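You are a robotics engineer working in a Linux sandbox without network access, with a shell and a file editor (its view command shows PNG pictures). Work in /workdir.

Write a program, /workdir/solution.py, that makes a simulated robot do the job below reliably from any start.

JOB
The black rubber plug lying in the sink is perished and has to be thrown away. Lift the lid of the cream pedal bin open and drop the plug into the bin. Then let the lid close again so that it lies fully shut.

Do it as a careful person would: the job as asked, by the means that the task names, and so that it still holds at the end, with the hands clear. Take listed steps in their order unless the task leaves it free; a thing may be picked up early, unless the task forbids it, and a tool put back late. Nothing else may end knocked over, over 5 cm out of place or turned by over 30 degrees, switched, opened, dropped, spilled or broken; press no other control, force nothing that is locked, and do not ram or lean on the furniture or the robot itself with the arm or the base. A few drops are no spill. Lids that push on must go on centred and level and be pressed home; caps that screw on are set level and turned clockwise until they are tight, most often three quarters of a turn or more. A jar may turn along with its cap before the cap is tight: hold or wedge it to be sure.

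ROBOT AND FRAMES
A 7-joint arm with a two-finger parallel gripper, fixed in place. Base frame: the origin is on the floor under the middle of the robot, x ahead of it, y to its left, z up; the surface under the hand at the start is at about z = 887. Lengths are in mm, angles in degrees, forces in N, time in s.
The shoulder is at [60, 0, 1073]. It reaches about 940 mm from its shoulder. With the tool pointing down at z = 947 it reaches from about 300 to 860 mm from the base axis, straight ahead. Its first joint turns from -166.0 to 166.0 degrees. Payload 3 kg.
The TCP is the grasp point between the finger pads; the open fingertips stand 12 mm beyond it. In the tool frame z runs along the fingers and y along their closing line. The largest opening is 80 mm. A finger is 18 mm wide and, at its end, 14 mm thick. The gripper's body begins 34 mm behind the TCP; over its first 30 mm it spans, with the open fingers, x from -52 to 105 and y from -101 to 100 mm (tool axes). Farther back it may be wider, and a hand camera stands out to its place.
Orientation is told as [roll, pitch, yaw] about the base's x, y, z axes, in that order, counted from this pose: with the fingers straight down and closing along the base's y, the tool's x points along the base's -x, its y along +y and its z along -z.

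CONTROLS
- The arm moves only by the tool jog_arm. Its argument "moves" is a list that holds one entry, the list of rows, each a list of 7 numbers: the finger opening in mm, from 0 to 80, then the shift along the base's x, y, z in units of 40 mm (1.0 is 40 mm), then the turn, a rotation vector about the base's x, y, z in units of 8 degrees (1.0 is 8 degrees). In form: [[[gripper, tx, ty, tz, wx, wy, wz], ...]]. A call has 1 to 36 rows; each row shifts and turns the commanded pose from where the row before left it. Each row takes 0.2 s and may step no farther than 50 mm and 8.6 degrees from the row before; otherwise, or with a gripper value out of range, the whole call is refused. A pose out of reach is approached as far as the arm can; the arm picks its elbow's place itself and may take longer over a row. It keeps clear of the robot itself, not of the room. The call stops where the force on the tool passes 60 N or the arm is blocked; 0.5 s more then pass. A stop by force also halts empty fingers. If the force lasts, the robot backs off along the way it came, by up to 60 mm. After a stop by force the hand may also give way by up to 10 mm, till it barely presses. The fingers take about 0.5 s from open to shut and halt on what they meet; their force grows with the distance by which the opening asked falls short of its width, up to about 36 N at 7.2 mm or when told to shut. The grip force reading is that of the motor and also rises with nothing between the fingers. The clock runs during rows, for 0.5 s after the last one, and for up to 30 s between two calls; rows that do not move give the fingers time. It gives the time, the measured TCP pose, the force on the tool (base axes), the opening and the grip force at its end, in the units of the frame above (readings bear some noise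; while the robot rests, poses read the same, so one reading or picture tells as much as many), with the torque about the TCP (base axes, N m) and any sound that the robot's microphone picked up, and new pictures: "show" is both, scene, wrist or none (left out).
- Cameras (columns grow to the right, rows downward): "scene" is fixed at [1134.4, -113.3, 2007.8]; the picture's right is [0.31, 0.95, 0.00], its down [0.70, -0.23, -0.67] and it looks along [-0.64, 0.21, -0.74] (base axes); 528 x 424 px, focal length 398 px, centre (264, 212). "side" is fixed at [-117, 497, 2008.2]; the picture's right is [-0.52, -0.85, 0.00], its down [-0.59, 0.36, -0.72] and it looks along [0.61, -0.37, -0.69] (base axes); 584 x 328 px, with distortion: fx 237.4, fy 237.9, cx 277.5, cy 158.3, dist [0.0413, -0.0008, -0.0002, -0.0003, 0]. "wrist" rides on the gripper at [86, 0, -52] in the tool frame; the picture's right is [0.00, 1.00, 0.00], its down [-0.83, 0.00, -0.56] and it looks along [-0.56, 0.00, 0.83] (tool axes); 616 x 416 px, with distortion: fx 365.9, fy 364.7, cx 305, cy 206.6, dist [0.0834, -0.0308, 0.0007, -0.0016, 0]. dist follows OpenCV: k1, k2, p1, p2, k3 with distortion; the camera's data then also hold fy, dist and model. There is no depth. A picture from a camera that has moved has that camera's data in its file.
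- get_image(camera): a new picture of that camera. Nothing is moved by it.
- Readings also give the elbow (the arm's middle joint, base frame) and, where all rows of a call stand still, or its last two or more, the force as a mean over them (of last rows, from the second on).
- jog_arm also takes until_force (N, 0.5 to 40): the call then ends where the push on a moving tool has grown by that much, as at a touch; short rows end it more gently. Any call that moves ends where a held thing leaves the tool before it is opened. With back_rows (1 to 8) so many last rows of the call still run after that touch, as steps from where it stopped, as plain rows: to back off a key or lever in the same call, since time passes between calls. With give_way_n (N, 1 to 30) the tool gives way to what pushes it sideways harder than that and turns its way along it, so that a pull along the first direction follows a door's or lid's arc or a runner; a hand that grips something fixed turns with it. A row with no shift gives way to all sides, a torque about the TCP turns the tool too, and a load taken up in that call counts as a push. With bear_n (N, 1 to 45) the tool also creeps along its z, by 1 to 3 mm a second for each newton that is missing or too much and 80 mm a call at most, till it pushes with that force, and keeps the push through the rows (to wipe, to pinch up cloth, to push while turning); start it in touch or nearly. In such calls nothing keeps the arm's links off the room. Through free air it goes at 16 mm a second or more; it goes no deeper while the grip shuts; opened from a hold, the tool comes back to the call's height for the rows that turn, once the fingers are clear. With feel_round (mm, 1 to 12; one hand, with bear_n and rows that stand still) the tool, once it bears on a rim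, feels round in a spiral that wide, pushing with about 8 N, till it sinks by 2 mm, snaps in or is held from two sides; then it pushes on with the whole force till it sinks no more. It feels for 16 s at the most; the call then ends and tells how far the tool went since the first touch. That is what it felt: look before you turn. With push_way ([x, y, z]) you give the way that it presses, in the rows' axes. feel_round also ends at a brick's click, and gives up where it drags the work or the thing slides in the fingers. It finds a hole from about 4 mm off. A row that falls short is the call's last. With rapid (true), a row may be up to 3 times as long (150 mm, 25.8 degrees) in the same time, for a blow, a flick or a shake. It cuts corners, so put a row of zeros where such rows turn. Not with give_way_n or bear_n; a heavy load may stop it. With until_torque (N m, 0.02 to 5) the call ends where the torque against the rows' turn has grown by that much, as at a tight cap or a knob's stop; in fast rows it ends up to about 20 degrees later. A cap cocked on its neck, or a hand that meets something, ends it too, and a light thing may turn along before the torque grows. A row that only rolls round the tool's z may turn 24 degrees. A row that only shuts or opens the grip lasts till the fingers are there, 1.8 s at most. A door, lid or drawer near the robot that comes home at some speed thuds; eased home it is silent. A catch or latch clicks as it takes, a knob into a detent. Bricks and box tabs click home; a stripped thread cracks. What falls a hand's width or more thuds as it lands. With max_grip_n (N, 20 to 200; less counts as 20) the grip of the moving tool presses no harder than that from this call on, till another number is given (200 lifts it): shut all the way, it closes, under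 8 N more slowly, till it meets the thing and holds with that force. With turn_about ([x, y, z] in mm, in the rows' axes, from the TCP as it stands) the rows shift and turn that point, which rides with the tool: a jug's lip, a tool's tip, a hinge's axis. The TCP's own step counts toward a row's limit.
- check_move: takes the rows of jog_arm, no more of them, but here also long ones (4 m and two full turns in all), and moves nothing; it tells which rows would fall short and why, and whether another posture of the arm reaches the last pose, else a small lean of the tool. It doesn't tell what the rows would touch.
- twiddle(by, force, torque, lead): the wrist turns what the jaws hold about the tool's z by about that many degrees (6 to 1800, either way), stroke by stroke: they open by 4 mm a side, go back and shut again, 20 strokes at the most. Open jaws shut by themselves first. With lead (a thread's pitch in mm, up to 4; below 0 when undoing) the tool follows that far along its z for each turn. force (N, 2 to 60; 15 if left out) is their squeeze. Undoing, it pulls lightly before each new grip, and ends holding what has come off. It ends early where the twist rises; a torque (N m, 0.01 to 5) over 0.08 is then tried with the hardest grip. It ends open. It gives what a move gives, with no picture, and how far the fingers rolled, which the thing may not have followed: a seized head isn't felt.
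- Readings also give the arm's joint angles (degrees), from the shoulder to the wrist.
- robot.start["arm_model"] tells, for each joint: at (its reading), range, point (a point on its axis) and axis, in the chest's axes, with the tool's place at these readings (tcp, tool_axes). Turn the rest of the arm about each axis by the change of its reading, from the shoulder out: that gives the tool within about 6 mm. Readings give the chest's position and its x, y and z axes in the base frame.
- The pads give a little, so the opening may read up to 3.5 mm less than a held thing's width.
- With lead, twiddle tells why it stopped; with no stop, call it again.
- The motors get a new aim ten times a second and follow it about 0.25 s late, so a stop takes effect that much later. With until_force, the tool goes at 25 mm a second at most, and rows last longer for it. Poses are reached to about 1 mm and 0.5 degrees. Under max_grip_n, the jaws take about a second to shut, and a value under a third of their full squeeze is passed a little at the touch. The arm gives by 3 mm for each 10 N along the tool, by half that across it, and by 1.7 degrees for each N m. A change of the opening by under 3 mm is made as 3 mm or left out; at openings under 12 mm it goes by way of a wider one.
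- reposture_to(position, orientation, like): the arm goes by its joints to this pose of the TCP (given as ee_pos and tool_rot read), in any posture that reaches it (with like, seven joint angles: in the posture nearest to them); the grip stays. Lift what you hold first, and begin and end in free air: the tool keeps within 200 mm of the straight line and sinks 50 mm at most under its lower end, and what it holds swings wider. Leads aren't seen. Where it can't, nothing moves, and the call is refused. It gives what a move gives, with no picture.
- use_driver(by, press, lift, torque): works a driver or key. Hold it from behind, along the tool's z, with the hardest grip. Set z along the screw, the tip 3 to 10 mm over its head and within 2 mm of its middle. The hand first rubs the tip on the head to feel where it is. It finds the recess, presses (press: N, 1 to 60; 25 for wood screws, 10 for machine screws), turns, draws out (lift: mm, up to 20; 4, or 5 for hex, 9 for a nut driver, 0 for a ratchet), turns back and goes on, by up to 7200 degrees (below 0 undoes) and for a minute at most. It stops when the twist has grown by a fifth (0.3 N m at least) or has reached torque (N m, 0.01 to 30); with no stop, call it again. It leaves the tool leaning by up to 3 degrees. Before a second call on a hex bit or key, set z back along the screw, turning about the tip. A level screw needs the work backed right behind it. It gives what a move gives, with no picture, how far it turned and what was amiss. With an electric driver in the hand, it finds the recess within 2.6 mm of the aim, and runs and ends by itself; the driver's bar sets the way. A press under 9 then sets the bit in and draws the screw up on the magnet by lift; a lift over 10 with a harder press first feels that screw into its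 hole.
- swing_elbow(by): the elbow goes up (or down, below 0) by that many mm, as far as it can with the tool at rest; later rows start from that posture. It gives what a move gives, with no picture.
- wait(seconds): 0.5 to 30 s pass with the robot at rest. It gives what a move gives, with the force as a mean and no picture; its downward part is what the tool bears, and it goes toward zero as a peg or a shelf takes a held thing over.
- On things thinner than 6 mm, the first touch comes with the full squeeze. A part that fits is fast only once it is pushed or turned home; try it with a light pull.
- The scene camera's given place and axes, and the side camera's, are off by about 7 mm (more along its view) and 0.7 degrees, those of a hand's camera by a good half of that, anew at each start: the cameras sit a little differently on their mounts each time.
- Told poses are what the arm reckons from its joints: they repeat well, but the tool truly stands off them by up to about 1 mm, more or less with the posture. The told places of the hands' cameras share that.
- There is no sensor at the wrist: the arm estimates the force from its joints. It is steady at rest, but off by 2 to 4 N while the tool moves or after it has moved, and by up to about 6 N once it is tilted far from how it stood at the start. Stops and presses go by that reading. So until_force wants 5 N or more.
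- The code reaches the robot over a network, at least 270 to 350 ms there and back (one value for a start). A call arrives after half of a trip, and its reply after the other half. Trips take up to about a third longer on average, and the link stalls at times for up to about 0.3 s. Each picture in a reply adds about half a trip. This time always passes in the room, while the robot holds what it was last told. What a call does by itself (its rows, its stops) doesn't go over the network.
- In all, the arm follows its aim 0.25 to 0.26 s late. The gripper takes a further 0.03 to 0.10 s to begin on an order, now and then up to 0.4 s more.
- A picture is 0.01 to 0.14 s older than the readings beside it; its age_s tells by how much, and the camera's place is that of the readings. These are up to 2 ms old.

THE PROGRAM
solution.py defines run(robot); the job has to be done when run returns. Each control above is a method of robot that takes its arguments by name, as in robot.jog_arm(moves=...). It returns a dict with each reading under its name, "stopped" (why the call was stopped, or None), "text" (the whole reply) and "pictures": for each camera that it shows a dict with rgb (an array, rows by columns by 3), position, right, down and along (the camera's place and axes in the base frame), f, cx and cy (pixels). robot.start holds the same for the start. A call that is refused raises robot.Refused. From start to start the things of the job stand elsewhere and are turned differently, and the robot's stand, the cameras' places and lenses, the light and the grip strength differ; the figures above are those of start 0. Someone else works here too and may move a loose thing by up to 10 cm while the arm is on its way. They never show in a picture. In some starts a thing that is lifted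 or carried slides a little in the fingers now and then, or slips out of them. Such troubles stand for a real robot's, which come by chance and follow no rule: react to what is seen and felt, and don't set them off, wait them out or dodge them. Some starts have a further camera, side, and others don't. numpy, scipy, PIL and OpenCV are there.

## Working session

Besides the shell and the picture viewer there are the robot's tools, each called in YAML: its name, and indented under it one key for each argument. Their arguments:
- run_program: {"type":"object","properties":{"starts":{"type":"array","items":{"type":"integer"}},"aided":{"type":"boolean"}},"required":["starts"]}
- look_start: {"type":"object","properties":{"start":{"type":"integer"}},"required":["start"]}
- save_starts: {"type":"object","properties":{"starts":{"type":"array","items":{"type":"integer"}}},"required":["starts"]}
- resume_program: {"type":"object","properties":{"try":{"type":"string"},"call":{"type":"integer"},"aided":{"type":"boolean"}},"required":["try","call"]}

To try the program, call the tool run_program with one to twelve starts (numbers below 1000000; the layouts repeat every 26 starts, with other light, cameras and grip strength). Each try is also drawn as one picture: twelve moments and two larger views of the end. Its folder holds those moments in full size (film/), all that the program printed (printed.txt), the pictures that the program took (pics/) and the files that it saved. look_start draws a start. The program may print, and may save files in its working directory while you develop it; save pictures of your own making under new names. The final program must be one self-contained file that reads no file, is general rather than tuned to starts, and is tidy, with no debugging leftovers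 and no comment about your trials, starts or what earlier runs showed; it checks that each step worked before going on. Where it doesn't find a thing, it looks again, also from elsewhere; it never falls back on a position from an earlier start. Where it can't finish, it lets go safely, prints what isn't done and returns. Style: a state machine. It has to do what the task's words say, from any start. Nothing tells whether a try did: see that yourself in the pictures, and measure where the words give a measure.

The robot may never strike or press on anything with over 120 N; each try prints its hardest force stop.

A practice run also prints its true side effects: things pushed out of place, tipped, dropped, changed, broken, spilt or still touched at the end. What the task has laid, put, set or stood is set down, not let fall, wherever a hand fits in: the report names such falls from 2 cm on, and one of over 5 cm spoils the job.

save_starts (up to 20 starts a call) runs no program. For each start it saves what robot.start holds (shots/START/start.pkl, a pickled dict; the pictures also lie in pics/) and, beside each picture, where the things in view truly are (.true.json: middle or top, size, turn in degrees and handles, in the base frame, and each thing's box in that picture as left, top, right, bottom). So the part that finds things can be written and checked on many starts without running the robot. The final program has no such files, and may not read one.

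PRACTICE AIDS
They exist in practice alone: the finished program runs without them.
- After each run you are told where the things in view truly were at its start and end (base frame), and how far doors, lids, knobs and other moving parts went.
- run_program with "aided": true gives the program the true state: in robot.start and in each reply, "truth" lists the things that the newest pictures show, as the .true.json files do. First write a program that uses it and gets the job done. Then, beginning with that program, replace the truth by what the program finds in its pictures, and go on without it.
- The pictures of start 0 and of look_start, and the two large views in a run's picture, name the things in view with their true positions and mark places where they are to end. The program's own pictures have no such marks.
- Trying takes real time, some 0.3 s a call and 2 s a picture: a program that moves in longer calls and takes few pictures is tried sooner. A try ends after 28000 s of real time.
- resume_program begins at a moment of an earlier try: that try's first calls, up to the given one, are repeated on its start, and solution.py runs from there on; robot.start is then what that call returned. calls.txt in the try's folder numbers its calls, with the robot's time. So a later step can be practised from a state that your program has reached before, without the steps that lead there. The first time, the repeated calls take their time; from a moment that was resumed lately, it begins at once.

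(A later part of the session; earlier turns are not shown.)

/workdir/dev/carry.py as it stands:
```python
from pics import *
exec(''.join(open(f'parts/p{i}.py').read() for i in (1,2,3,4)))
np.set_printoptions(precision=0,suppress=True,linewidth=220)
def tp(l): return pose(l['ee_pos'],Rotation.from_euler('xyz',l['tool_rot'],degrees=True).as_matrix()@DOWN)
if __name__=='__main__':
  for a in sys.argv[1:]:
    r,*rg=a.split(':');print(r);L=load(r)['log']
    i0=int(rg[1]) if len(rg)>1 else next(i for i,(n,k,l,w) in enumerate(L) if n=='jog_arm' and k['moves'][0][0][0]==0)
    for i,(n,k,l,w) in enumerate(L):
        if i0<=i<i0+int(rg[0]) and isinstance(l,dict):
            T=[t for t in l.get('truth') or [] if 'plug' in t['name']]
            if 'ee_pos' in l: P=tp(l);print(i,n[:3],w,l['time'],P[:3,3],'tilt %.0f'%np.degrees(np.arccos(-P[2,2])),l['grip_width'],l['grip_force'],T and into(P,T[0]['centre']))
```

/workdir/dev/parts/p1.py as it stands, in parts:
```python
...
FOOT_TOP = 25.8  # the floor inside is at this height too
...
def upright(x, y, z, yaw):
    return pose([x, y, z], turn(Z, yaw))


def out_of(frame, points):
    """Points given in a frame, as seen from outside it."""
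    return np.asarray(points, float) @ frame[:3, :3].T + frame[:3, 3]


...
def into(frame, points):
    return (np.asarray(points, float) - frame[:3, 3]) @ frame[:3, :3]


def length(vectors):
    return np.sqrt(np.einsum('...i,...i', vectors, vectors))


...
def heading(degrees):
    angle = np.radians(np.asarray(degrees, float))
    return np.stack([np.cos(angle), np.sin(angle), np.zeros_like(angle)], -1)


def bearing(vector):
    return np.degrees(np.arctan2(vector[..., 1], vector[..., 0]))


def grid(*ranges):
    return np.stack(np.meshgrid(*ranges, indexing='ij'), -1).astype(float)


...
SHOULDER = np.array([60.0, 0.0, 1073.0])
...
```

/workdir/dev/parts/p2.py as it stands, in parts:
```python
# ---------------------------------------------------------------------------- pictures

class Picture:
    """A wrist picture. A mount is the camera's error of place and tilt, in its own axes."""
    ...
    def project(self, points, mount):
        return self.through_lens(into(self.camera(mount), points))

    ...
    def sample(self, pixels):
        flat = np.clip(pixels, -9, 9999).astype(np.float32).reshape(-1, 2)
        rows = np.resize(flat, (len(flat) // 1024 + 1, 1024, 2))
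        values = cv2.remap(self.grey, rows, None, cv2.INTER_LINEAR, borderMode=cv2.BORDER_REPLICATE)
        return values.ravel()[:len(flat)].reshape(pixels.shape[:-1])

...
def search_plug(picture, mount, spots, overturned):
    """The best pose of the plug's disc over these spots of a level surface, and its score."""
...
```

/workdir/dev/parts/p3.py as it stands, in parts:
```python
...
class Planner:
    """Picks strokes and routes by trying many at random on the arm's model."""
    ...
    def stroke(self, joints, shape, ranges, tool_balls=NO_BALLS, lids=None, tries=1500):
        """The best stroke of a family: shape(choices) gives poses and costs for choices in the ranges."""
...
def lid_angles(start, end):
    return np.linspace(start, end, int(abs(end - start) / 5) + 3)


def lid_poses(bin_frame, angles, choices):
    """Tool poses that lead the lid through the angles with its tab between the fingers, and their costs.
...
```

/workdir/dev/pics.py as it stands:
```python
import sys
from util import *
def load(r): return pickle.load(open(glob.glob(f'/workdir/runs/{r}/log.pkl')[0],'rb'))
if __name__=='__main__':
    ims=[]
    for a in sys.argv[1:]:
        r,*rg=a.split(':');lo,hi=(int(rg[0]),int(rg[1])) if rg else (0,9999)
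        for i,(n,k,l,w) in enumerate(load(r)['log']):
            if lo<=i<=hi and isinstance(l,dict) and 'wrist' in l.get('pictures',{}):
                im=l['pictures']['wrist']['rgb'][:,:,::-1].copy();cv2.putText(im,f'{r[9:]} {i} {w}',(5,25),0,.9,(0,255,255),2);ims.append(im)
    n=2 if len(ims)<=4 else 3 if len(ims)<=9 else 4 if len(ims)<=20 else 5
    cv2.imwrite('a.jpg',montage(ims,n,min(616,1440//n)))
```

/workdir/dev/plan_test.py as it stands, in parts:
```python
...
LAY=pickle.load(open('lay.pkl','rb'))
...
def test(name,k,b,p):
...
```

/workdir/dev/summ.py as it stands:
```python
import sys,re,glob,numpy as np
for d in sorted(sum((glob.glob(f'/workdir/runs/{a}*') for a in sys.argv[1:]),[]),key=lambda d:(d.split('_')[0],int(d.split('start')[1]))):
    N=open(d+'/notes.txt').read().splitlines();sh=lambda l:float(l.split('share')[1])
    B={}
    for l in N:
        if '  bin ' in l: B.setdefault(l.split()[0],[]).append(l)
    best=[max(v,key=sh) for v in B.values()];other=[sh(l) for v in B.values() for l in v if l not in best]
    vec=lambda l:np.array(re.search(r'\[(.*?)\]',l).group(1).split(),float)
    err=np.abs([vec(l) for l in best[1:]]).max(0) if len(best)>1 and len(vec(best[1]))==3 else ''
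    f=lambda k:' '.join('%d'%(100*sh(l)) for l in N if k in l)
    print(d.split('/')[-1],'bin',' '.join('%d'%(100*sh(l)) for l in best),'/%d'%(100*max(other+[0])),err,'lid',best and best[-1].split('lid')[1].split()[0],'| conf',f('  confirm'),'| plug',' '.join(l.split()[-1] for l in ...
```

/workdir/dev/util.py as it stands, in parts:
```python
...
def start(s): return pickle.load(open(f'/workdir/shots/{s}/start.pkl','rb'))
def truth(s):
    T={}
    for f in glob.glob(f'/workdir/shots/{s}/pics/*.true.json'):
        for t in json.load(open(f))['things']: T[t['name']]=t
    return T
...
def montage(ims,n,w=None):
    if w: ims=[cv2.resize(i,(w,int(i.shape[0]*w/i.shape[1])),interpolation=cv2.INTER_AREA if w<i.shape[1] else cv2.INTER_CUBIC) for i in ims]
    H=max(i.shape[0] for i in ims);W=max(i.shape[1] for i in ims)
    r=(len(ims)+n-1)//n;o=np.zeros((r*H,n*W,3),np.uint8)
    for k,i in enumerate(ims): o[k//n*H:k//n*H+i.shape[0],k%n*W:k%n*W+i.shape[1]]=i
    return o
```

```bash
cd /workdir/dev && python summ.py 013 2>&1 | sed 's/REFUSED reposture_to it found no way there; nothing moved/R/g'; grep -c POSTURE ../runs/013*/notes.txt
```

```text
013_start26 bin 96 86 73 82 87 /31 [2.  1.5 3.3] lid -0.1 | conf 77 93 41 | plug 1.00 : 98 88 94 80 | w 18.0 | thuds 1 t166 21
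013_start27 bin 92 87 77 72 86 /33 [0.8 1.8 1.1] lid -0.1 | conf 80 98 75 | plug 0.99 : 98 91 79 76 | w 18.1 | R thuds 1 t159 20
013_start28 bin 84 79 68 73 85 /39 [0.9 2.6 2.8] lid -0.1 | conf 78 51 61 | plug 1.00 : 98 93 97 92 | w 18.2 | thuds 1 t182 20
013_start29 bin 84 77 69 68 78 /27 [1.6 1.4 2.8] lid -0.0 | conf 87 77 64 | plug 0.99 : 96 94 92 85 | w 17.7 | R thuds 1 t176 21
013_start31 bin 77 85 64 74 84 /23 [1.6 2.2 1.8] lid -0.0 | conf 64 100 65 | plug 1.00 : 98 95 91 74 | w 18.4 | thuds 1 t179 22
013_start35 bin 90 80 81 70 81 /28 [1.1 0.7 0.5] lid -0.3 | conf 77 94 83 | plug 0.99 : 100 88 81 70 | w 17.7 | thuds 1 t165 18
013_start38 bin 79 88 67 68 84 /31 [0.6 1.3 2. ] lid -0.0 | conf 85 100 54 | plug 1.00 : 100 92 91 85 | w 18.2 | R thuds 1 t171 21
013_start44 bin 92 89 82 83 93 /40 [0.8 1.2 0.8] lid -0.2 | conf 94 54 56 | plug 1.00 : 93 96 88 56 | w 17.7 | R thuds 1 t169 22
013_start48 bin 71 84 69 77 79 /35 [1.2 0.6 1.7] lid -0.1 | conf 88 77 73 | plug 0.93 : 90 88 78 61 | w 18.3 | R thuds 1 t164 22
013_start49 bin 87 86 68 71 83 /34 [0.2 1.1 1. ] lid -0.1 | conf 78 56 66 | plug 0.99 : 96 93 89 86 | w 17.9 | R R thuds 1 t170 21
013_start50 bin 81 79 71 80 80 /33 [0.6 0.7 1. ] lid -0.2 | conf 92 100 82 | plug 0.94 : 98 87 89 78 | w 17.8 | R thuds 1 t186 27
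013_start51 bin 28 26 17 /25 [653.2 319.8 265.4] lid 56.2 | conf  | plug  :  | w | SNAG no bin is seen standing by the sink SNAG no bin is seen standing by the sink SNAG no bin is seen standing by the sink thuds 0 t67 42
../runs/013_start26/notes.txt:2
../runs/013_start27/notes.txt:4
../runs/013_start28/notes.txt:5
../runs/013_start29/notes.txt:4
../runs/013_start31/notes.txt:6
../runs/013_start35/notes.txt:1
../runs/013_start38/notes.txt:5
../runs/013_start44/notes.txt:1
../runs/013_start48/notes.txt:0
../runs/013_start49/notes.txt:4
../runs/013_start50/notes.txt:5
../runs/013_start51/notes.txt:0
```

View /workdir/runs/013_start51/film.png

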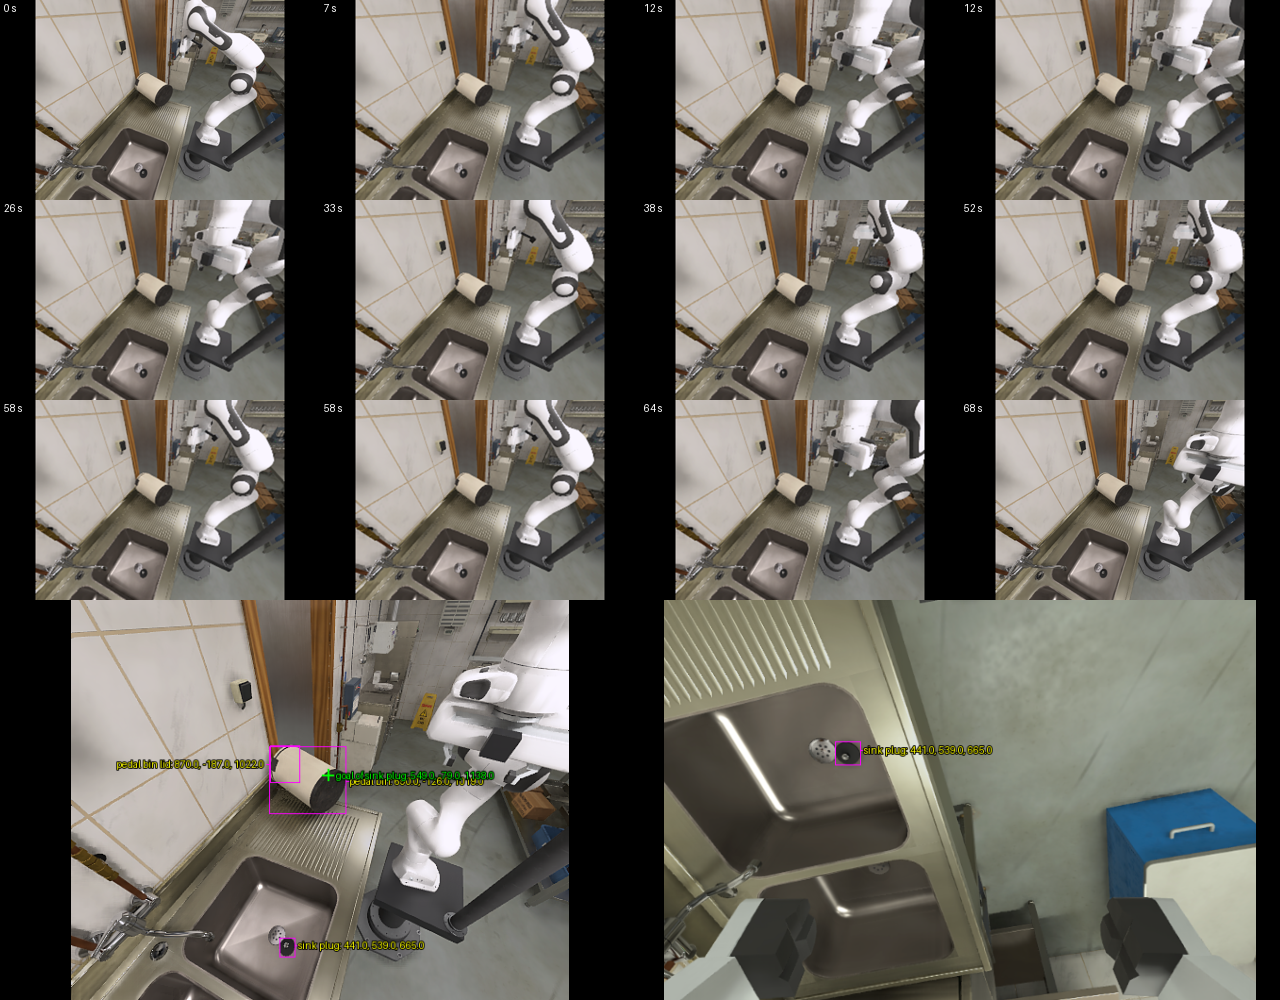

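```bash
cd /workdir/dev && cat util.py; cat > slide.py <<'E'
from carry import *
np.set_printoptions(precision=1,suppress=True,linewidth=220)
for d in sorted(sum((glob.glob(f'/workdir/runs/{a}*') for a in sys.argv[1:]),[])):
    L=load(d.split('/')[-1])['log'];o=[];W=[]
    for i,(n,k,l,w) in enumerate(L):
        if not isinstance(l,dict): continue
        if 'ee_pos' in l: P=tp(l);wd=l['grip_width']
        if w in('pick_plug','drop_plug') and wd<25:
            W.append(wd)
            T=[t for t in l.get('truth') or [] if 'plug' in t['name']]
            if T and n=='get_image': o.append(into(P,T[0]['centre']))
    print(d.split('/')[-1],*o,W)
E
python slide.py 011 012 013
```

```text
import pickle,json,glob,numpy as np,cv2
def start(s): return pickle.load(open(f'/workdir/shots/{s}/start.pkl','rb'))
def truth(s):
    T={}
    for f in glob.glob(f'/workdir/shots/{s}/pics/*.true.json'):
        for t in json.load(open(f))['things']: T[t['name']]=t
    return T
def proj(c,P):
    P=np.asarray(P,float)-c['position']
    x=P@np.array(c['right']);y=P@np.array(c['down']);z=P@np.array(c['along'])
    z=np.maximum(z,1e-3)
    x=x/z;y=y/z
    if 'dist' in c:
        k1,k2,p1,p2,k3=c['dist'];r2=np.minimum(x*x+y*y,2.5)
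        k=1+k1*r2+k2*r2*r2+k3*r2**3
        x,y=x*k+2*p1*x*y+p2*(r2+2*x*x),y*k+p1*(r2+2*y*y)+2*p2*x*y
    return np.stack([c['f']*x+c['cx'],c.get('fy',c['f'])*y+c['cy']],-1)
def ortho(c,o,ang,z,ur,vr,res=1.5):
    a=np.radians(ang);eu=np.array([np.cos(a),np.sin(a),0]);ev=np.array([-np.sin(a),np.cos(a),0])
    U,V=np.meshgrid(np.arange(ur[0],ur[1],res),np.arange(vr[1],vr[0],-res))
    P=np.array([o[0],o[1],z])+U[...,None]*eu+V[...,None]*ev
    p=proj(c,P).astype(np.float32)
    return cv2.remap(c['rgb'][:,:,::-1].copy(),p[...,0],p[...,1],cv2.INTER_LINEAR)
def montage(ims,n,w=None):
    if w: ims=[cv2.resize(i,(w,int(i.shape[0]*w/i.shape[1])),interpolation=cv2.INTER_AREA if w<i.shape[1] else cv2.INTER_CUBIC) for i in ims]
    H=max(i.shape[0] for i in ims);W=max(i.shape[1] for i in ims)
    r=(len(ims)+n-1)//n;o=np.zeros((r*H,n*W,3),np.uint8)
    for k,i in enumerate(ims): o[k//n*H:k//n*H+i.shape[0],k%n*W:k%n*W+i.shape[1]]=i
    return o
011_start1 [1.  0.4 9.7] [ 0.4 -0.3  9.7] [18.2, 18.2, 18.2, 18.2, 18.2, 18.1, 18.1]
011_start12 [-5.5  0.1  7.8] [-5.9 -0.7  7.6] [17.8, 17.8, 17.8, 17.8, 17.8, 17.8, 17.8, 17.8]
011_start14 [0.6 0.7 8.7] [ 0.8 -0.7  8.2] [18.6, 18.6, 18.6, 18.6, 18.6, 18.6, 18.6, 18.6]
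011_start16 [4.8 0.3 9.5] [ 4.8  0.1 10.4] [18.6, 18.6, 18.6, 18.2, 18.2, 18.2, 18.2, 18.2, 18.2]
011_start2 [-5.7 -0.1  8.7] [-5.6 -0.7  8.2] [18.2, 18.2, 17.8, 17.8, 17.8, 17.8, 17.8]
011_start20 [-0.7 -0.4  9.6] [0.3 0.1 8.5] [17.8, 17.8, 17.8, 17.8, 17.8, 17.8, 17.8, 17.8]
011_start21 [-3.9  0.2  8.8] [-4.1 -0.4  9.9] [17.6, 17.6, 17.6, 17.6, 17.6, 17.6, 17.6, 17.6]
011_start3 [ 2.9 -0.1  7.5] [ 3.1 -0.3  8.5] [18.2, 18.2, 18.2, 18.2, 18.2, 18.2, 18.2, 18.2]
011_start5 [-1.4  1.   9.9] [-1.3  0.4  9.3] [17.8, 18.0, 18.0, 18.0, 18.0, 18.0, 18.0, 18.0]
011_start9 [0.9 0.9 8.6] [ 0.6 -0.3  9.7] [18.5, 18.5, 18.5, 18.5, 18.5, 18.5, 18.5]
012_start10 [-0.1 -0.1  8.2] [19.0, 19.0, 19.0, 19.0, 19.0, 19.0, 19.0]
012_start11 [-0.6  0.2 10.3] [18.9, 18.9, 18.9, 18.9, 18.9, 18.9, 18.9, 18.9]
012_start15 [-2.4  1.4  8.5] [18.4, 18.4, 18.2, 18.2, 18.2, 18.2]
012_start17 [0.8 0.  9.4] [18.4, 18.4, 18.4, 18.4, 18.3, 18.3, 18.1]
012_start4 [-0.5 -0.1 10.9] [17.9, 17.9, 17.9, 17.6, 17.4, 17.4, 17.4]
012_start6 [-9.  -1.4  9.2] [18.6, 18.6, 18.6, 18.6, 18.6, 18.6, 18.6]
012_start7 [-2.5  0.6  9.4] [17.4, 17.4, 17.4, 17.4, 17.4, 17.4, 17.4]
012_start8 [ 2.1 -1.3 10.3] [17.8, 17.8, 17.8, 17.8, 17.5, 17.3, 17.3, 17.3]
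013_start26 [-0.2 -1.4  7.4] [18.0, 18.0, 18.0, 18.0, 18.0, 18.0, 18.0]
013_start27 [ 1.4  2.1 10.6] [18.1, 18.1, 18.1, 18.1, 18.1, 17.8]
013_start28 [-5.4 -0.3  8.2] [18.2, 18.2, 18.2, 18.2, 18.2, 18.2]
013_start29 [-3.2  0.5  8.8] [17.7, 17.7, 17.7, 17.7, 17.7, 17.7, 17.7]
013_start31 [-2.8  1.3  9.8] [18.4, 18.2, 18.1, 18.1, 18.1, 18.1, 17.9]
013_start35 [-1.7 -0.2 10.7] [17.7, 17.7, 17.7, 17.7, 17.7, 17.7, 17.7]
013_start38 [-2.3  0.8  8.1] [18.2, 18.2, 18.2, 18.2, 18.2, 18.2, 18.2]
013_start44 [ 1.   1.1 10.8] [17.7, 17.2, 17.2, 17.2, 17.2, 17.2, 17.2]
013_start48 [-0.4 -0.   9.6] [18.3, 18.3, 18.3, 18.3, 18.3, 18.3, 18.3]
013_start49 [-5.1 -0.5  9.5] [17.9, 17.9, 17.6, 17.6, 17.6, 17.6, 17.6]
013_start50 [ 0.   0.7 11.5] [17.8, 17.8, 17.5, 17.5, 17.5, 17.3, 17.3, 17.3]
013_start51 []
```

save_starts:
  starts: [5001,5002,5003,5004,5005,5006,5007,5008,5009,5010,5011,5012,5013,5014,5015,5016,5017,5018,5019,5020]

```text
shots/5001: start.pkl, pics/000_scene.true.json, pics/000_wrist.true.json, pics/000_side.true.json
shots/5002: start.pkl, pics/000_scene.true.json, pics/000_wrist.true.json, pics/000_side.true.json
shots/5003: start.pkl, pics/000_scene.true.json, pics/000_wrist.true.json, pics/000_side.true.json
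shots/5004: start.pkl, pics/000_scene.true.json, pics/000_wrist.true.json, pics/000_side.true.json
shots/5005: start.pkl, pics/000_scene.true.json, pics/000_wrist.true.json
shots/5006: start.pkl, pics/000_scene.true.json, pics/000_wrist.true.json, pics/000_side.true.json
shots/5007: start.pkl, pics/000_scene.true.json, pics/000_wrist.true.json, pics/000_side.true.json
shots/5008: start.pkl, pics/000_scene.true.json, pics/000_wrist.true.json, pics/000_side.true.json
shots/5009: start.pkl, pics/000_scene.true.json, pics/000_wrist.true.json
shots/5010: start.pkl, pics/000_scene.true.json, pics/000_wrist.true.json, pics/000_side.true.json
shots/5011: start.pkl, pics/000_scene.true.json, pics/000_wrist.true.json, pics/000_side.true.json
shots/5012: start.pkl, pics/000_scene.true.json, pics/000_wrist.true.json, pics/000_side.true.json
shots/5013: start.pkl, pics/000_scene.true.json, pics/000_wrist.true.json, pics/000_side.true.json
shots/5014: start.pkl, pics/000_scene.true.json, pics/000_wrist.true.json
shots/5015: start.pkl, pics/000_scene.true.json, pics/000_wrist.true.json, pics/000_side.true.json
shots/5016: start.pkl, pics/000_scene.true.json, pics/000_wrist.true.json, pics/000_side.true.json
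shots/5017: start.pkl, pics/000_scene.true.json, pics/000_wrist.true.json, pics/000_side.true.json
shots/5018: start.pkl, pics/000_scene.true.json, pics/000_wrist.true.json, pics/000_side.true.json
shots/5019: start.pkl, pics/000_scene.true.json, pics/000_wrist.true.json, pics/000_side.true.json
shots/5020: start.pkl, pics/000_scene.true.json, pics/000_wrist.true.json, pics/000_side.true.json
```

```bash
cd /workdir/dev && cat > census.py <<'E'
from util import *
import os,collections
S=sorted(int(s) for s in os.listdir('/workdir/shots') if s.isdigit())
print(len(S));odd=[]
for s in S:
    T=truth(s);p=T.get('sink plug');b=T.get('pedal bin');l=T.get('pedal bin lid')
    h=p and p['foot_top_z'][1]-p['foot_top_z'][0];hb=b and b['foot_top_z'][1]-b['foot_top_z'][0]
    if not p or not b or not l or abs(h-30)>3 or abs(l['now'])>.5 or hb<330: print(s,s%26,h,hb,l and l['now'])
print(p,b)
E
python census.py
```

```text
80
22 22 None 345.0 -0.0
259 25 29.0 371.0 0.7
{'name': 'sink plug', 'centre': [81.0, 602.0, 662.0], 'size': [66.0, 66.0, 29.0], 'yaw': -41.0, 'tilt': 0, 'foot_top_z': [648.0, 677.0], 'box': [273, 373, 290, 392]} {'name': 'pedal bin', 'centre': [440.0, 350.0, 1060.0], 'size': [250.0, 250.0, 345.0], 'yaw': -49.0, 'tilt': 0, 'foot_top_z': [888.0, 1233.0], 'box': [195, 198, 271, 287]}
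```

```bash
cd /workdir/dev && cat > census.py <<'E'
from util import *
import os,collections
S=sorted(int(s) for s in os.listdir('/workdir/shots') if s.isdigit())
for s in S:
    T=truth(s);p=T.get('sink plug');b=T.get('pedal bin');l=T.get('pedal bin lid')
    if p and p['tilt'] or b['tilt'] or s%26==25: print(s,s%26,p['tilt'],b['tilt'],b['centre'],l['centre'],b['yaw'],start(s)['ee_pos'])
E
python census.py
```

```text
25 25 0 65 [710.0, -77.0, 1076.0] [883.0, -86.0, 1156.0] 18.0 [299.1, -153.1, 1481.0]
48 22 2 0 [573.0, 64.0, 1052.0] [572.0, 65.0, 1243.0] -135.0 [557.7, 125.5, 1306.3]
51 25 0 89 [690.0, -126.0, 1019.0] [870.0, -187.0, 1022.0] 70.0 [400.3, -116.1, 1440.7]
77 25 0 66 [710.0, -78.0, 1074.0] [884.0, -85.0, 1151.0] 23.0 [327.2, 75.5, 1476.8]
103 25 0 0 [521.0, 13.0, 1063.0] [521.0, 12.0, 1253.0] -21.0 [560.2, 115.6, 1306.2]
129 25 0 66 [709.0, -81.0, 1074.0] [882.0, -99.0, 1151.0] 15.0 [285.5, 295.6, 1440.8]
155 25 0 74 [711.0, -68.0, 1058.0] [894.0, -54.0, 1110.0] 42.0 [405.6, -63.8, 1441.2]
181 25 0 66 [710.0, -73.0, 1073.0] [884.0, -77.0, 1151.0] 20.0 [293.5, -243.3, 1440.9]
207 25 0 0 [546.0, 54.0, 1063.0] [545.0, 53.0, 1253.0] -58.0 [559.7, 115.9, 1306.6]
233 25 0 74 [709.0, -84.0, 1057.0] [893.0, -102.0, 1110.0] 28.0 [339.0, 165.8, 1441.4]
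259 25 0 74 [710.0, -56.0, 1056.0] [894.0, -36.0, 1109.0] 36.0 [332.7, -240.5, 1441.4]
5014 22 2 0 [573.0, 64.0, 1052.0] [572.0, 65.0, 1243.0] -135.0 [557.7, 125.2, 1306.3]
5017 25 0 74 [709.0, -80.0, 1058.0] [893.0, -84.0, 1110.0] 39.0 [317.9, -108.1, 1494.6]
```

```bash
cd /workdir/dev && cat > lay.py <<'E'
from plan_test import *
for s in range(26):
    k,b,p=LAY[s];K=upright(*k);B=upright(*b)
    print(s,'robot in sink',into(K,SHOULDER)[:2],'yaw %.0f'%-k[3],'bin',into(K,b[:3])[:2],'yaw %.0f'%((b[3]-k[3])%360),'vs robot %.0f'%((b[3]-bearing(SHOULDER-b[:3])+180)%360-180),'d %.0f'%length((b[:3]-SHOULDER)[:2]),'plug',into(K,p)[:2],'d %.0f'%length((p-SHOULDER)[:2]))
E
python lay.py
```

```text
0 robot in sink [-531. -146.] yaw -40 bin [  -2. -461.] yaw 48 vs robot -101 d 616 plug [100. -28.] d 642
1 robot in sink [-577. -321.] yaw -49 bin [  60. -486.] yaw 124 vs robot -41 d 657 plug [ 22. 107.] d 736
2 robot in sink [-580. -397.] yaw -44 bin [ -64. -412.] yaw 177 vs robot -2 d 517 plug [-145.   19.] d 602
3 robot in sink [-486. -494.] yaw 5 bin [ 113. -380.] yaw 166 vs robot -25 d 610 plug [ 60. 111.] d 815
4 robot in sink [-482. -477.] yaw 2 bin [  16. -472.] yaw 124 vs robot -57 d 498 plug [-14. 129.] d 765
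5 robot in sink [-479. -366.] yaw 5 bin [ 153. -441.] yaw 150 vs robot -24 d 637 plug [-12. -94.] d 540
6 robot in sink [-501. -305.] yaw -4 bin [  53. -310.] yaw 117 vs robot -63 d 554 plug [-86. 139.] d 607
7 robot in sink [-582. -315.] yaw 41 bin [ -17. -396.] yaw 149 vs robot -23 d 571 plug [-97.  86.] d 630
8 robot in sink [-479. -299.] yaw -0 bin [  27. -384.] yaw 223 vs robot 52 d 513 plug [43. 64.] d 636
9 robot in sink [-519. -444.] yaw 39 bin [ 139. -388.] yaw 55 vs robot -130 d 660 plug [ 24. -57.] d 666
10 robot in sink [-538. -357.] yaw -44 bin [-105. -491.] yaw 50 vs robot -113 d 454 plug [-68.  69.] d 634
11 robot in sink [-539. -383.] yaw 47 bin [ -16. -365.] yaw 303 vs robot 121 d 523 plug [ 73. -22.] d 711
12 robot in sink [-569.  -44.] yaw 39 bin [ -78. -447.] yaw 177 vs robot 36 d 635 plug [-99. -32.] d 470
13 robot in sink [-476. -380.] yaw -6 bin [  29. -457.] yaw 88 vs robot -83 d 511 plug [ 126. -105.] d 661
14 robot in sink [-569.  -33.] yaw -45 bin [-153. -339.] yaw 135 vs robot -9 d 517 plug [121. -66.] d 691
15 robot in sink [-607. -319.] yaw -3 bin [  29. -377.] yaw 127 vs robot -47 d 639 plug [-117.   78.] d 631
16 robot in sink [-421. -308.] yaw 3 bin [ 125. -421.] yaw 274 vs robot 106 d 557 plug [-83.  98.] d 528
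17 robot in sink [-549. -365.] yaw -6 bin [ -26. -383.] yaw 156 vs robot -22 d 523 plug [124. -32.] d 751
18 robot in sink [-454. -447.] yaw -0 bin [ 117. -471.] yaw 68 vs robot -110 d 571 plug [140. -43.] d 719
19 robot in sink [-477. -388.] yaw 40 bin [ 159. -400.] yaw 204 vs robot 25 d 636 plug [25. 57.] d 670
20 robot in sink [-545.  -71.] yaw -48 bin [-124. -306.] yaw 357 vs robot -153 d 483 plug [31. 96.] d 600
21 robot in sink [-573. -436.] yaw 42 bin [  79. -502.] yaw 203 vs robot 28 d 655 plug [-125.   65.] d 672
22 robot in sink [-497. -430.] yaw 2 bin [  14. -349.] yaw 137 vs robot -52 d 517 plug [ -1. -41.] d 630
23 robot in sink [-443.    2.] yaw -5 bin [-135. -344.] yaw 161 vs robot 29 d 463 plug [-62. 108.] d 395
24 robot in sink [-462. -452.] yaw -6 bin [  99. -381.] yaw 293 vs robot 105 d 566 plug [-20. -60.] d 591
25 robot in sink [-489. -480.] yaw -5 bin [ -28. -505.] yaw 244 vs robot 67 d 461 plug [-65.  26.] d 660
```

```bash
cd /workdir/dev && cat > rand_test.py <<'E'
from plan_test import *
def layout(seed):
    R=np.random.default_rng(seed)
    while 1:
        r=np.array([R.uniform(-610,-420),R.uniform(-500,0),0]);yaw=R.choice([-44,0,0,44])+R.uniform(-6,6)
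        b=np.array([R.uniform(-155,160),R.uniform(-505,-305),0]);p=np.array([*R.uniform(-140,140,2),-240])
        if 450<length(b-r)<670 and length((p-r)[:2])<820 and length(p[:2])<170: break
    K=upright(60,0,887,0)@np.linalg.inv(upright(*r,yaw));by=R.uniform(0,360)
    return '%d r%s b%s %.0f vs %.0f d%.0f p%s'%(seed,r[:2],b[:2],by,(by-bearing(r-b)+180)%360-180,length(b-r),p[:2]),np.r_[K[:3,3],-yaw],np.r_[out_of(K,b),by-yaw],out_of(K,p)
if __name__=='__main__':
    for s in range(*map(int,sys.argv[1:])): test(*layout(s))
E
export OMP_NUM_THREADS=1; (python rand_test.py 0 100 2 > o0.txt & python rand_test.py 1 100 2 > o1.txt; wait); grep -c LID o0.txt o1.txt; grep FAIL o0.txt o1.txt; cat o0.txt o1.txt | grep -o 'gap [0-9]*' | sort -k2 -n | uniq -c | head -12
```

```text
o0.txt:44
o1.txt:46
o0.txt:10 r[-529.  -22.] b[ -48. -390.] 336 vs -167 d606 p[71. 92.] FAIL no posture of the arm reaches there 1s
o0.txt:22 r[-540. -400.] b[ -10. -307.] 19 vs -171 d538 p[98. 94.] FAIL no posture of the arm reaches there 1s
o0.txt:38 r[-518. -375.] b[ 139. -497.] 158 vs -12 d668 p[94. -1.] r2 LID [ 35.   1.   0. -15.  -1.   2.  -0.  17.  57. -18.  15.] gap 22 slack 21 r2 PICK [ 6. -1.] gap 29 slack 32 r2 DROP [15.  7. -2.  0.] gap 29 slack 24 FAIL no posture of the arm reaches there 8s
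o0.txt:42 r[-567. -223.] b[  44. -353.] 322 vs 154 d625 p[-41. 132.] FAIL no posture of the arm reaches there 1s
o0.txt:60 r[-596. -466.] b[ -90. -371.] 14 vs -177 d515 p[-119.    0.] FAIL no posture of the arm reaches there 1s
o0.txt:68 r[-494. -411.] b[  81. -316.] 1 vs 172 d583 p[ 12. -53.] FAIL no posture of the arm reaches there 1s
o0.txt:74 r[-440. -240.] b[  23. -400.] 349 vs -172 d490 p[-139.   70.] FAIL no posture of the arm reaches there 1s
o1.txt:9 r[-445. -357.] b[  71. -322.] 10 vs -174 d516 p[101. 117.] FAIL no posture of the arm reaches there 1s
o1.txt:21 r[-462. -197.] b[  44. -309.] 345 vs 177 d517 p[ -21. -109.] FAIL no posture of the arm reaches there 1s
o1.txt:31 r[-438. -466.] b[  58. -497.] 352 vs 176 d498 p[-126.  -91.] r1 LID [ 68.   0.   0. -67.   7.   9. -12. -66.  25.  -2. -18.] gap 14 slack 14 r2 PICK [31.  1.] gap 26 slack 50 r3 DROP [15. 14.  3.  0.] gap 21 slack 23 FAIL no posture of the arm reaches there 7s
o1.txt:39 r[-515. -230.] b[  27. -347.] 339 vs 171 d554 p[-98. -76.] FAIL no posture of the arm reaches there 1s
o1.txt:75 r[-445. -494.] b[ 104. -500.] 358 vs 178 d550 p[-101.  136.] FAIL no posture of the arm reaches there 1s
      1 gap 4
      2 gap 6
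      2 gap 7
      2 gap 8
      6 gap 9
      5 gap 10
      5 gap 11
      7 gap 12
      6 gap 13
      7 gap 14
      9 gap 15
     18 gap 16
```

```bash
cd /workdir/dev && cat > t.py <<'E'
from rand_test import *
import plan_test
def ls(self, joints, start, end):
    angles = lid_angles(start, end)
    ranges = [(26, 78), (-1, 1), (0, 45 * (end < start)),
              (-80, 80), (-15, 30), (-45, 45), (-30, 30),
              (-110, 110), (-40, 75), (-55, 55), (-30, 30)]
    return self.stroke(joints, lambda choices: lid_poses(self.room.bin, angles, choices), ranges,
                       lids=np.r_[start, angles, end, end], tries=8000)
Planner.lid_stroke=ls
for s in sys.argv[1:]: test(*layout(int(s)))
E
export OMP_NUM_THREADS=1; (python t.py 10 22 38 42 60 68 > o0.txt & python t.py 74 9 21 31 39 75 > o1.txt; wait); cat o0.txt o1.txt
```

```text
10 r[-529.  -22.] b[ -48. -390.] 336 vs -167 d606 p[71. 92.] r2 LID [ 76.  -1.   0.  80.  11. -13.  21.  77.  47. -13.  -3.] gap 6 slack 13 r2 PICK [-12.  -1.] gap 26 slack 45 r1 DROP [35. 17. 17. 10.] gap 6 slack 10 r2 
  SHUT [ 72.  -0.  14.  80.  12. -13.  19.  81.   8.  22.  25.] gap 5 slack 14 5.8 10s
22 r[-540. -400.] b[ -10. -307.] 19 vs -171 d538 p[98. 94.] r2 LID [77. -0.  0. 78. 12.  3. 13. 72.  9.  9. 14.] gap 11 slack 18 r2 PICK [-18.  -0.] gap 27 slack 19 r2 DROP [32. 17. -1.  3.] gap 21 slack 20 r2 
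  SHUT [ 77.  -0.   1.  80.  10.   7.  16.  53. -21.  13.  16.] gap 10 slack 19 4.7 12s
38 r[-518. -375.] b[ 139. -497.] 158 vs -12 d668 p[94. -1.] r2 LID [ 36.   0.   0. -12.   1.   4.  -1.  22.  56. -25. -28.] gap 23 slack 23 r2 PICK [ 7. -1.] gap 29 slack 31 r2 DROP [16.  7.  7.  0.] gap 30 slack 30 r2 
  SHUT [ 54.   1.  22. -42.  -9.   4.  -0.  37.  40. -32. -28.] gap 6 slack 13 7.1 18s
42 r[-567. -223.] b[  44. -353.] 322 vs 154 d625 p[-41. 132.] r2 LID [ 68.  -1.   0. -80.  21.  -6. -21. -77.  24.  -7.  -9.] gap 11 slack 20 r3 PICK [-20.  -1.] gap 22 slack 41 FAIL no posture of the arm reaches there 9s
60 r[-596. -466.] b[ -90. -371.] 14 vs -177 d515 p[-119.    0.] r2 LID [61. -1.  0. 74. 11. -9. 17. 71. 12. 13.  9.] gap 10 slack 20 r2 PICK [25.  1.] gap 26 slack 25 r4 DROP [16.  1.  2.  9.] gap 25 slack 22 r3 
  SHUT [ 76.  -1.  20.  79.  11.   6.  12.  51. -14.   7.  29.] gap 9 slack 18 4.5 18s
68 r[-494. -411.] b[  81. -316.] 1 vs 172 d583 p[ 12. -53.] r1 LID [ 71.   0.   0. -80.  12.  10. -22. -80.  28.   1.  -8.] gap 7 slack 14 r2 PICK [8. 1.] gap 31 slack 41 FAIL no posture of the arm reaches there 5s
74 r[-440. -240.] b[  23. -400.] 349 vs -172 d490 p[-139.   70.] r2 LID [ 75.  -0.   0.  77.  11.   8.  15.  53.  -4. -13.  12.] gap 13 slack 29 r2 PICK [35. -0.] gap 25 slack 34 r2 DROP [21. 18. 10.  9.] gap 25 slack 24 r2 
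  SHUT [ 74.  -0.   9.  75.   7.   6.  16.  51. -14.   7.  21.] gap 12 slack 31 4.4 15s
9 r[-445. -357.] b[  71. -322.] 10 vs -174 d516 p[101. 117.] r2 LID [76. -0.  0. 76. 11.  2. 17. 63. 11. 10. 13.] gap 12 slack 20 r2 PICK [-19.  -1.] gap 25 slack 35 r4 DROP [15.  9. -1.  8.] gap 25 slack 25 FAIL no clear way leads there 27s
21 r[-462. -197.] b[  44. -309.] 345 vs 177 d517 p[ -21. -109.] r2 LID [ 70.   0.   0. -78.  11.   0. -22. -60.  57.  12.   7.] gap 11 slack 20 r2 PICK [28. -1.] gap 25 slack 47 r3 DROP [17. 28. -8.  2.] gap 22 slack 23 FAIL no clear way leads there 30s
31 r[-438. -466.] b[  58. -497.] 352 vs 176 d498 p[-126.  -91.] r2 LID [ 70.  -0.   0. -75.  20.  -5. -19. -70.  20. -13. -19.] gap 15 slack 18 r3 PICK [31.  1.] gap 27 slack 49 r4 DROP [26. -2.  4.  4.] gap 26 slack 22 r3 
  SHUT [ 41.   1.   6. -68.   9.   1. -18. -65.  16. -10. -24.] gap 14 slack 12 3.7 19s
39 r[-515. -230.] b[  27. -347.] 339 vs 171 d554 p[-98. -76.] r2 LID [ 78.   0.   0. -80.  14.  -1. -19. -74.  15. -20. -17.] gap 13 slack 18 r3 PICK [18.  1.] gap 27 slack 42 r3 DROP [ 40.  12. -26.   4.] gap 10 slack 24 r3 
  SHUT [ 75.   0.  23. -80.  11.  -5.  -7. -60.  -2. -32. -26.] gap 6 slack 16 4.6 21s
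75 r[-445. -494.] b[ 104. -500.] 358 vs 178 d550 p[-101.  136.] FAIL no posture of the arm reaches there 3s
```

```bash
cd /workdir/dev && cat > inbin.py <<'E'
from carry import *
ims=[]
for d in sorted(sum((glob.glob(f'/workdir/runs/{a}*') for a in sys.argv[1:]),[])):
    D=load(d.split('/')[-1]);L=D['log']
    I=[i for i,(n,k,l,w) in enumerate(L) if n=='get_image' and w=='drop_plug']
    if not I: continue
    l=L[I[-1]][2];im=l['pictures']['wrist']['rgb'][:,:,::-1]
    im=(255*(im/255.)**.6).astype(np.uint8).copy()
    T=[t for t in l.get('truth') or [] if 'plug' in t['name']]
    if T:
        p=Picture(l['pictures']['wrist'],80).project(T[0]['centre'],D['mount']);cv2.circle(im,tuple(map(int,p)),55,(0,255,0),1)
    cv2.putText(im,d.split('start')[1],(5,25),0,.9,(0,255,255),2);ims.append(im)
cv2.imwrite('a.jpg',montage(ims[:16],4,400))
E
python inbin.py 012 013
```

```text
(no output)
```

View /workdir/dev/a.jpg

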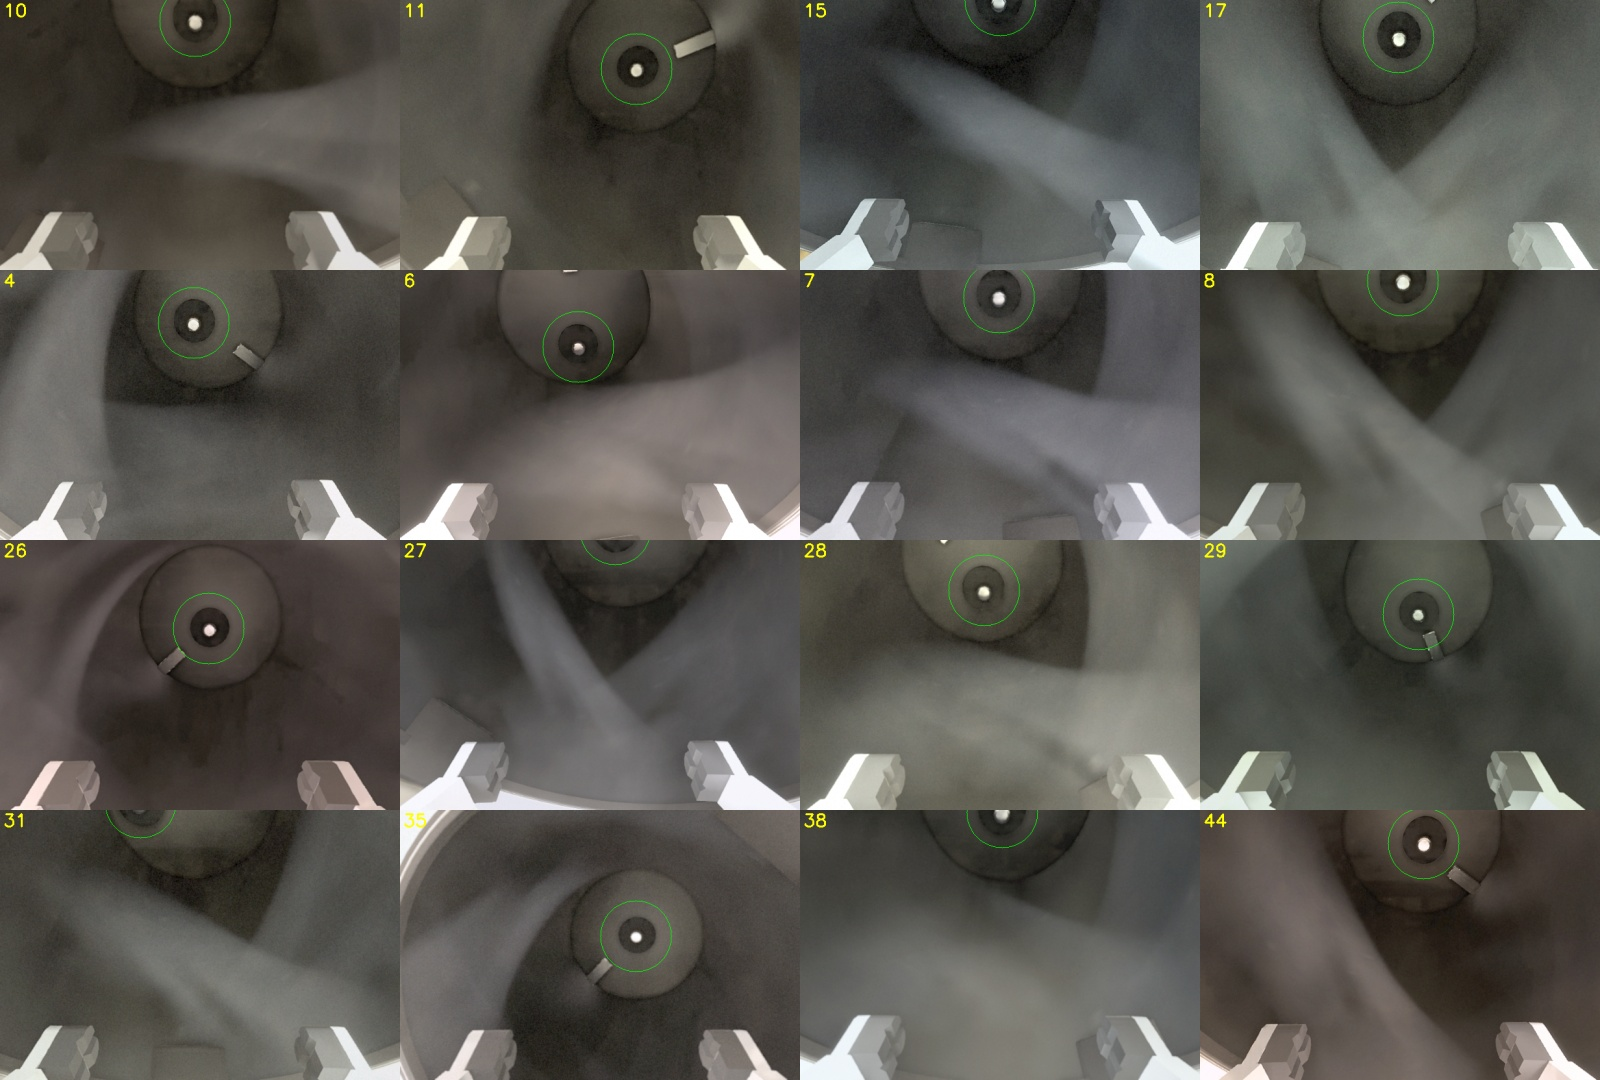

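```bash
cd /workdir/dev && cat > t.py <<'E'
from carry import *
np.set_printoptions(precision=1)
for d in sorted(sum((glob.glob(f'/workdir/runs/{a}*') for a in sys.argv[1:]),[])):
    D=load(d.split('/')[-1]);L=D['log']
    I=[i for i,(n,k,l,w) in enumerate(L) if n=='get_image' and w=='drop_plug']
    if not I: continue
    T={}
    for n,k,l,w in L[:I[-1]+1]:
        if isinstance(l,dict):
            for t in l.get('truth') or []: T[t['name']]=t
    P=Picture(l['pictures']['wrist'],80);b=T['pedal bin'];c=np.r_[b['centre'][:2],b['foot_top_z'][0]+FOOT_TOP]
    S=grid(np.arange(-90,91,3),np.arange(-90,91,3),[0]).reshape(-1,3);S=S[length(S)<90]+c
    near=length((S-T['sink plug']['centre'])[:,:2])<45
    a=search_plug(P,D['mount'],S[near],False);f=search_plug(P,D['mount'],S[~near],True)
    pc=np.r_[T['sink plug']['centre'][:2],c[2]]
    print(d[14:],'%.2f'%a[0],'false %.2f'%f[0],'grey',[round(float(np.median(P.sample(P.project(pc+heading(np.arange(0,360,15))*r,D['mount'])))-12),1) for r in (28,38)])
E
python t.py 012 013
```

```text
012_start10 0.44 false 0.16 grey [15.0, 25.1]
012_start11 0.98 false 0.25 grey [9.1, 28.2]
012_start15 0.18 false 0.18 grey [10.9, 15.1]
012_start17 0.98 false 0.36 grey [12.9, 40.2]
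012_start4 0.97 false 0.23 grey [15.6, 37.6]
012_start6 0.83 false 0.19 grey [11.4, 23.6]
012_start7 0.60 false 0.22 grey [18.2, 31.1]
012_start8 0.32 false 0.20 grey [17.6, 29.5]
013_start26 1.00 false 0.25 grey [10.1, 34.8]
013_start27 0.07 false 0.19 grey [20.1, 28.3]
013_start28 0.53 false 0.15 grey [27.2, 43.4]
013_start29 0.66 false 0.09 grey [19.9, 33.1]
013_start31 0.12 false 0.25 grey [17.5, 27.0]
013_start35 0.98 false 0.25 grey [21.0, 47.5]
013_start38 0.21 false 0.20 grey [11.3, 18.5]
013_start44 0.90 false 0.21 grey [16.9, 35.6]
013_start48 0.99 false 0.25 grey [14.6, 32.1]
013_start49 0.25 false 0.17 grey [19.9, 29.2]
013_start50 0.97 false 0.17 grey [24.3, 50.6]
```

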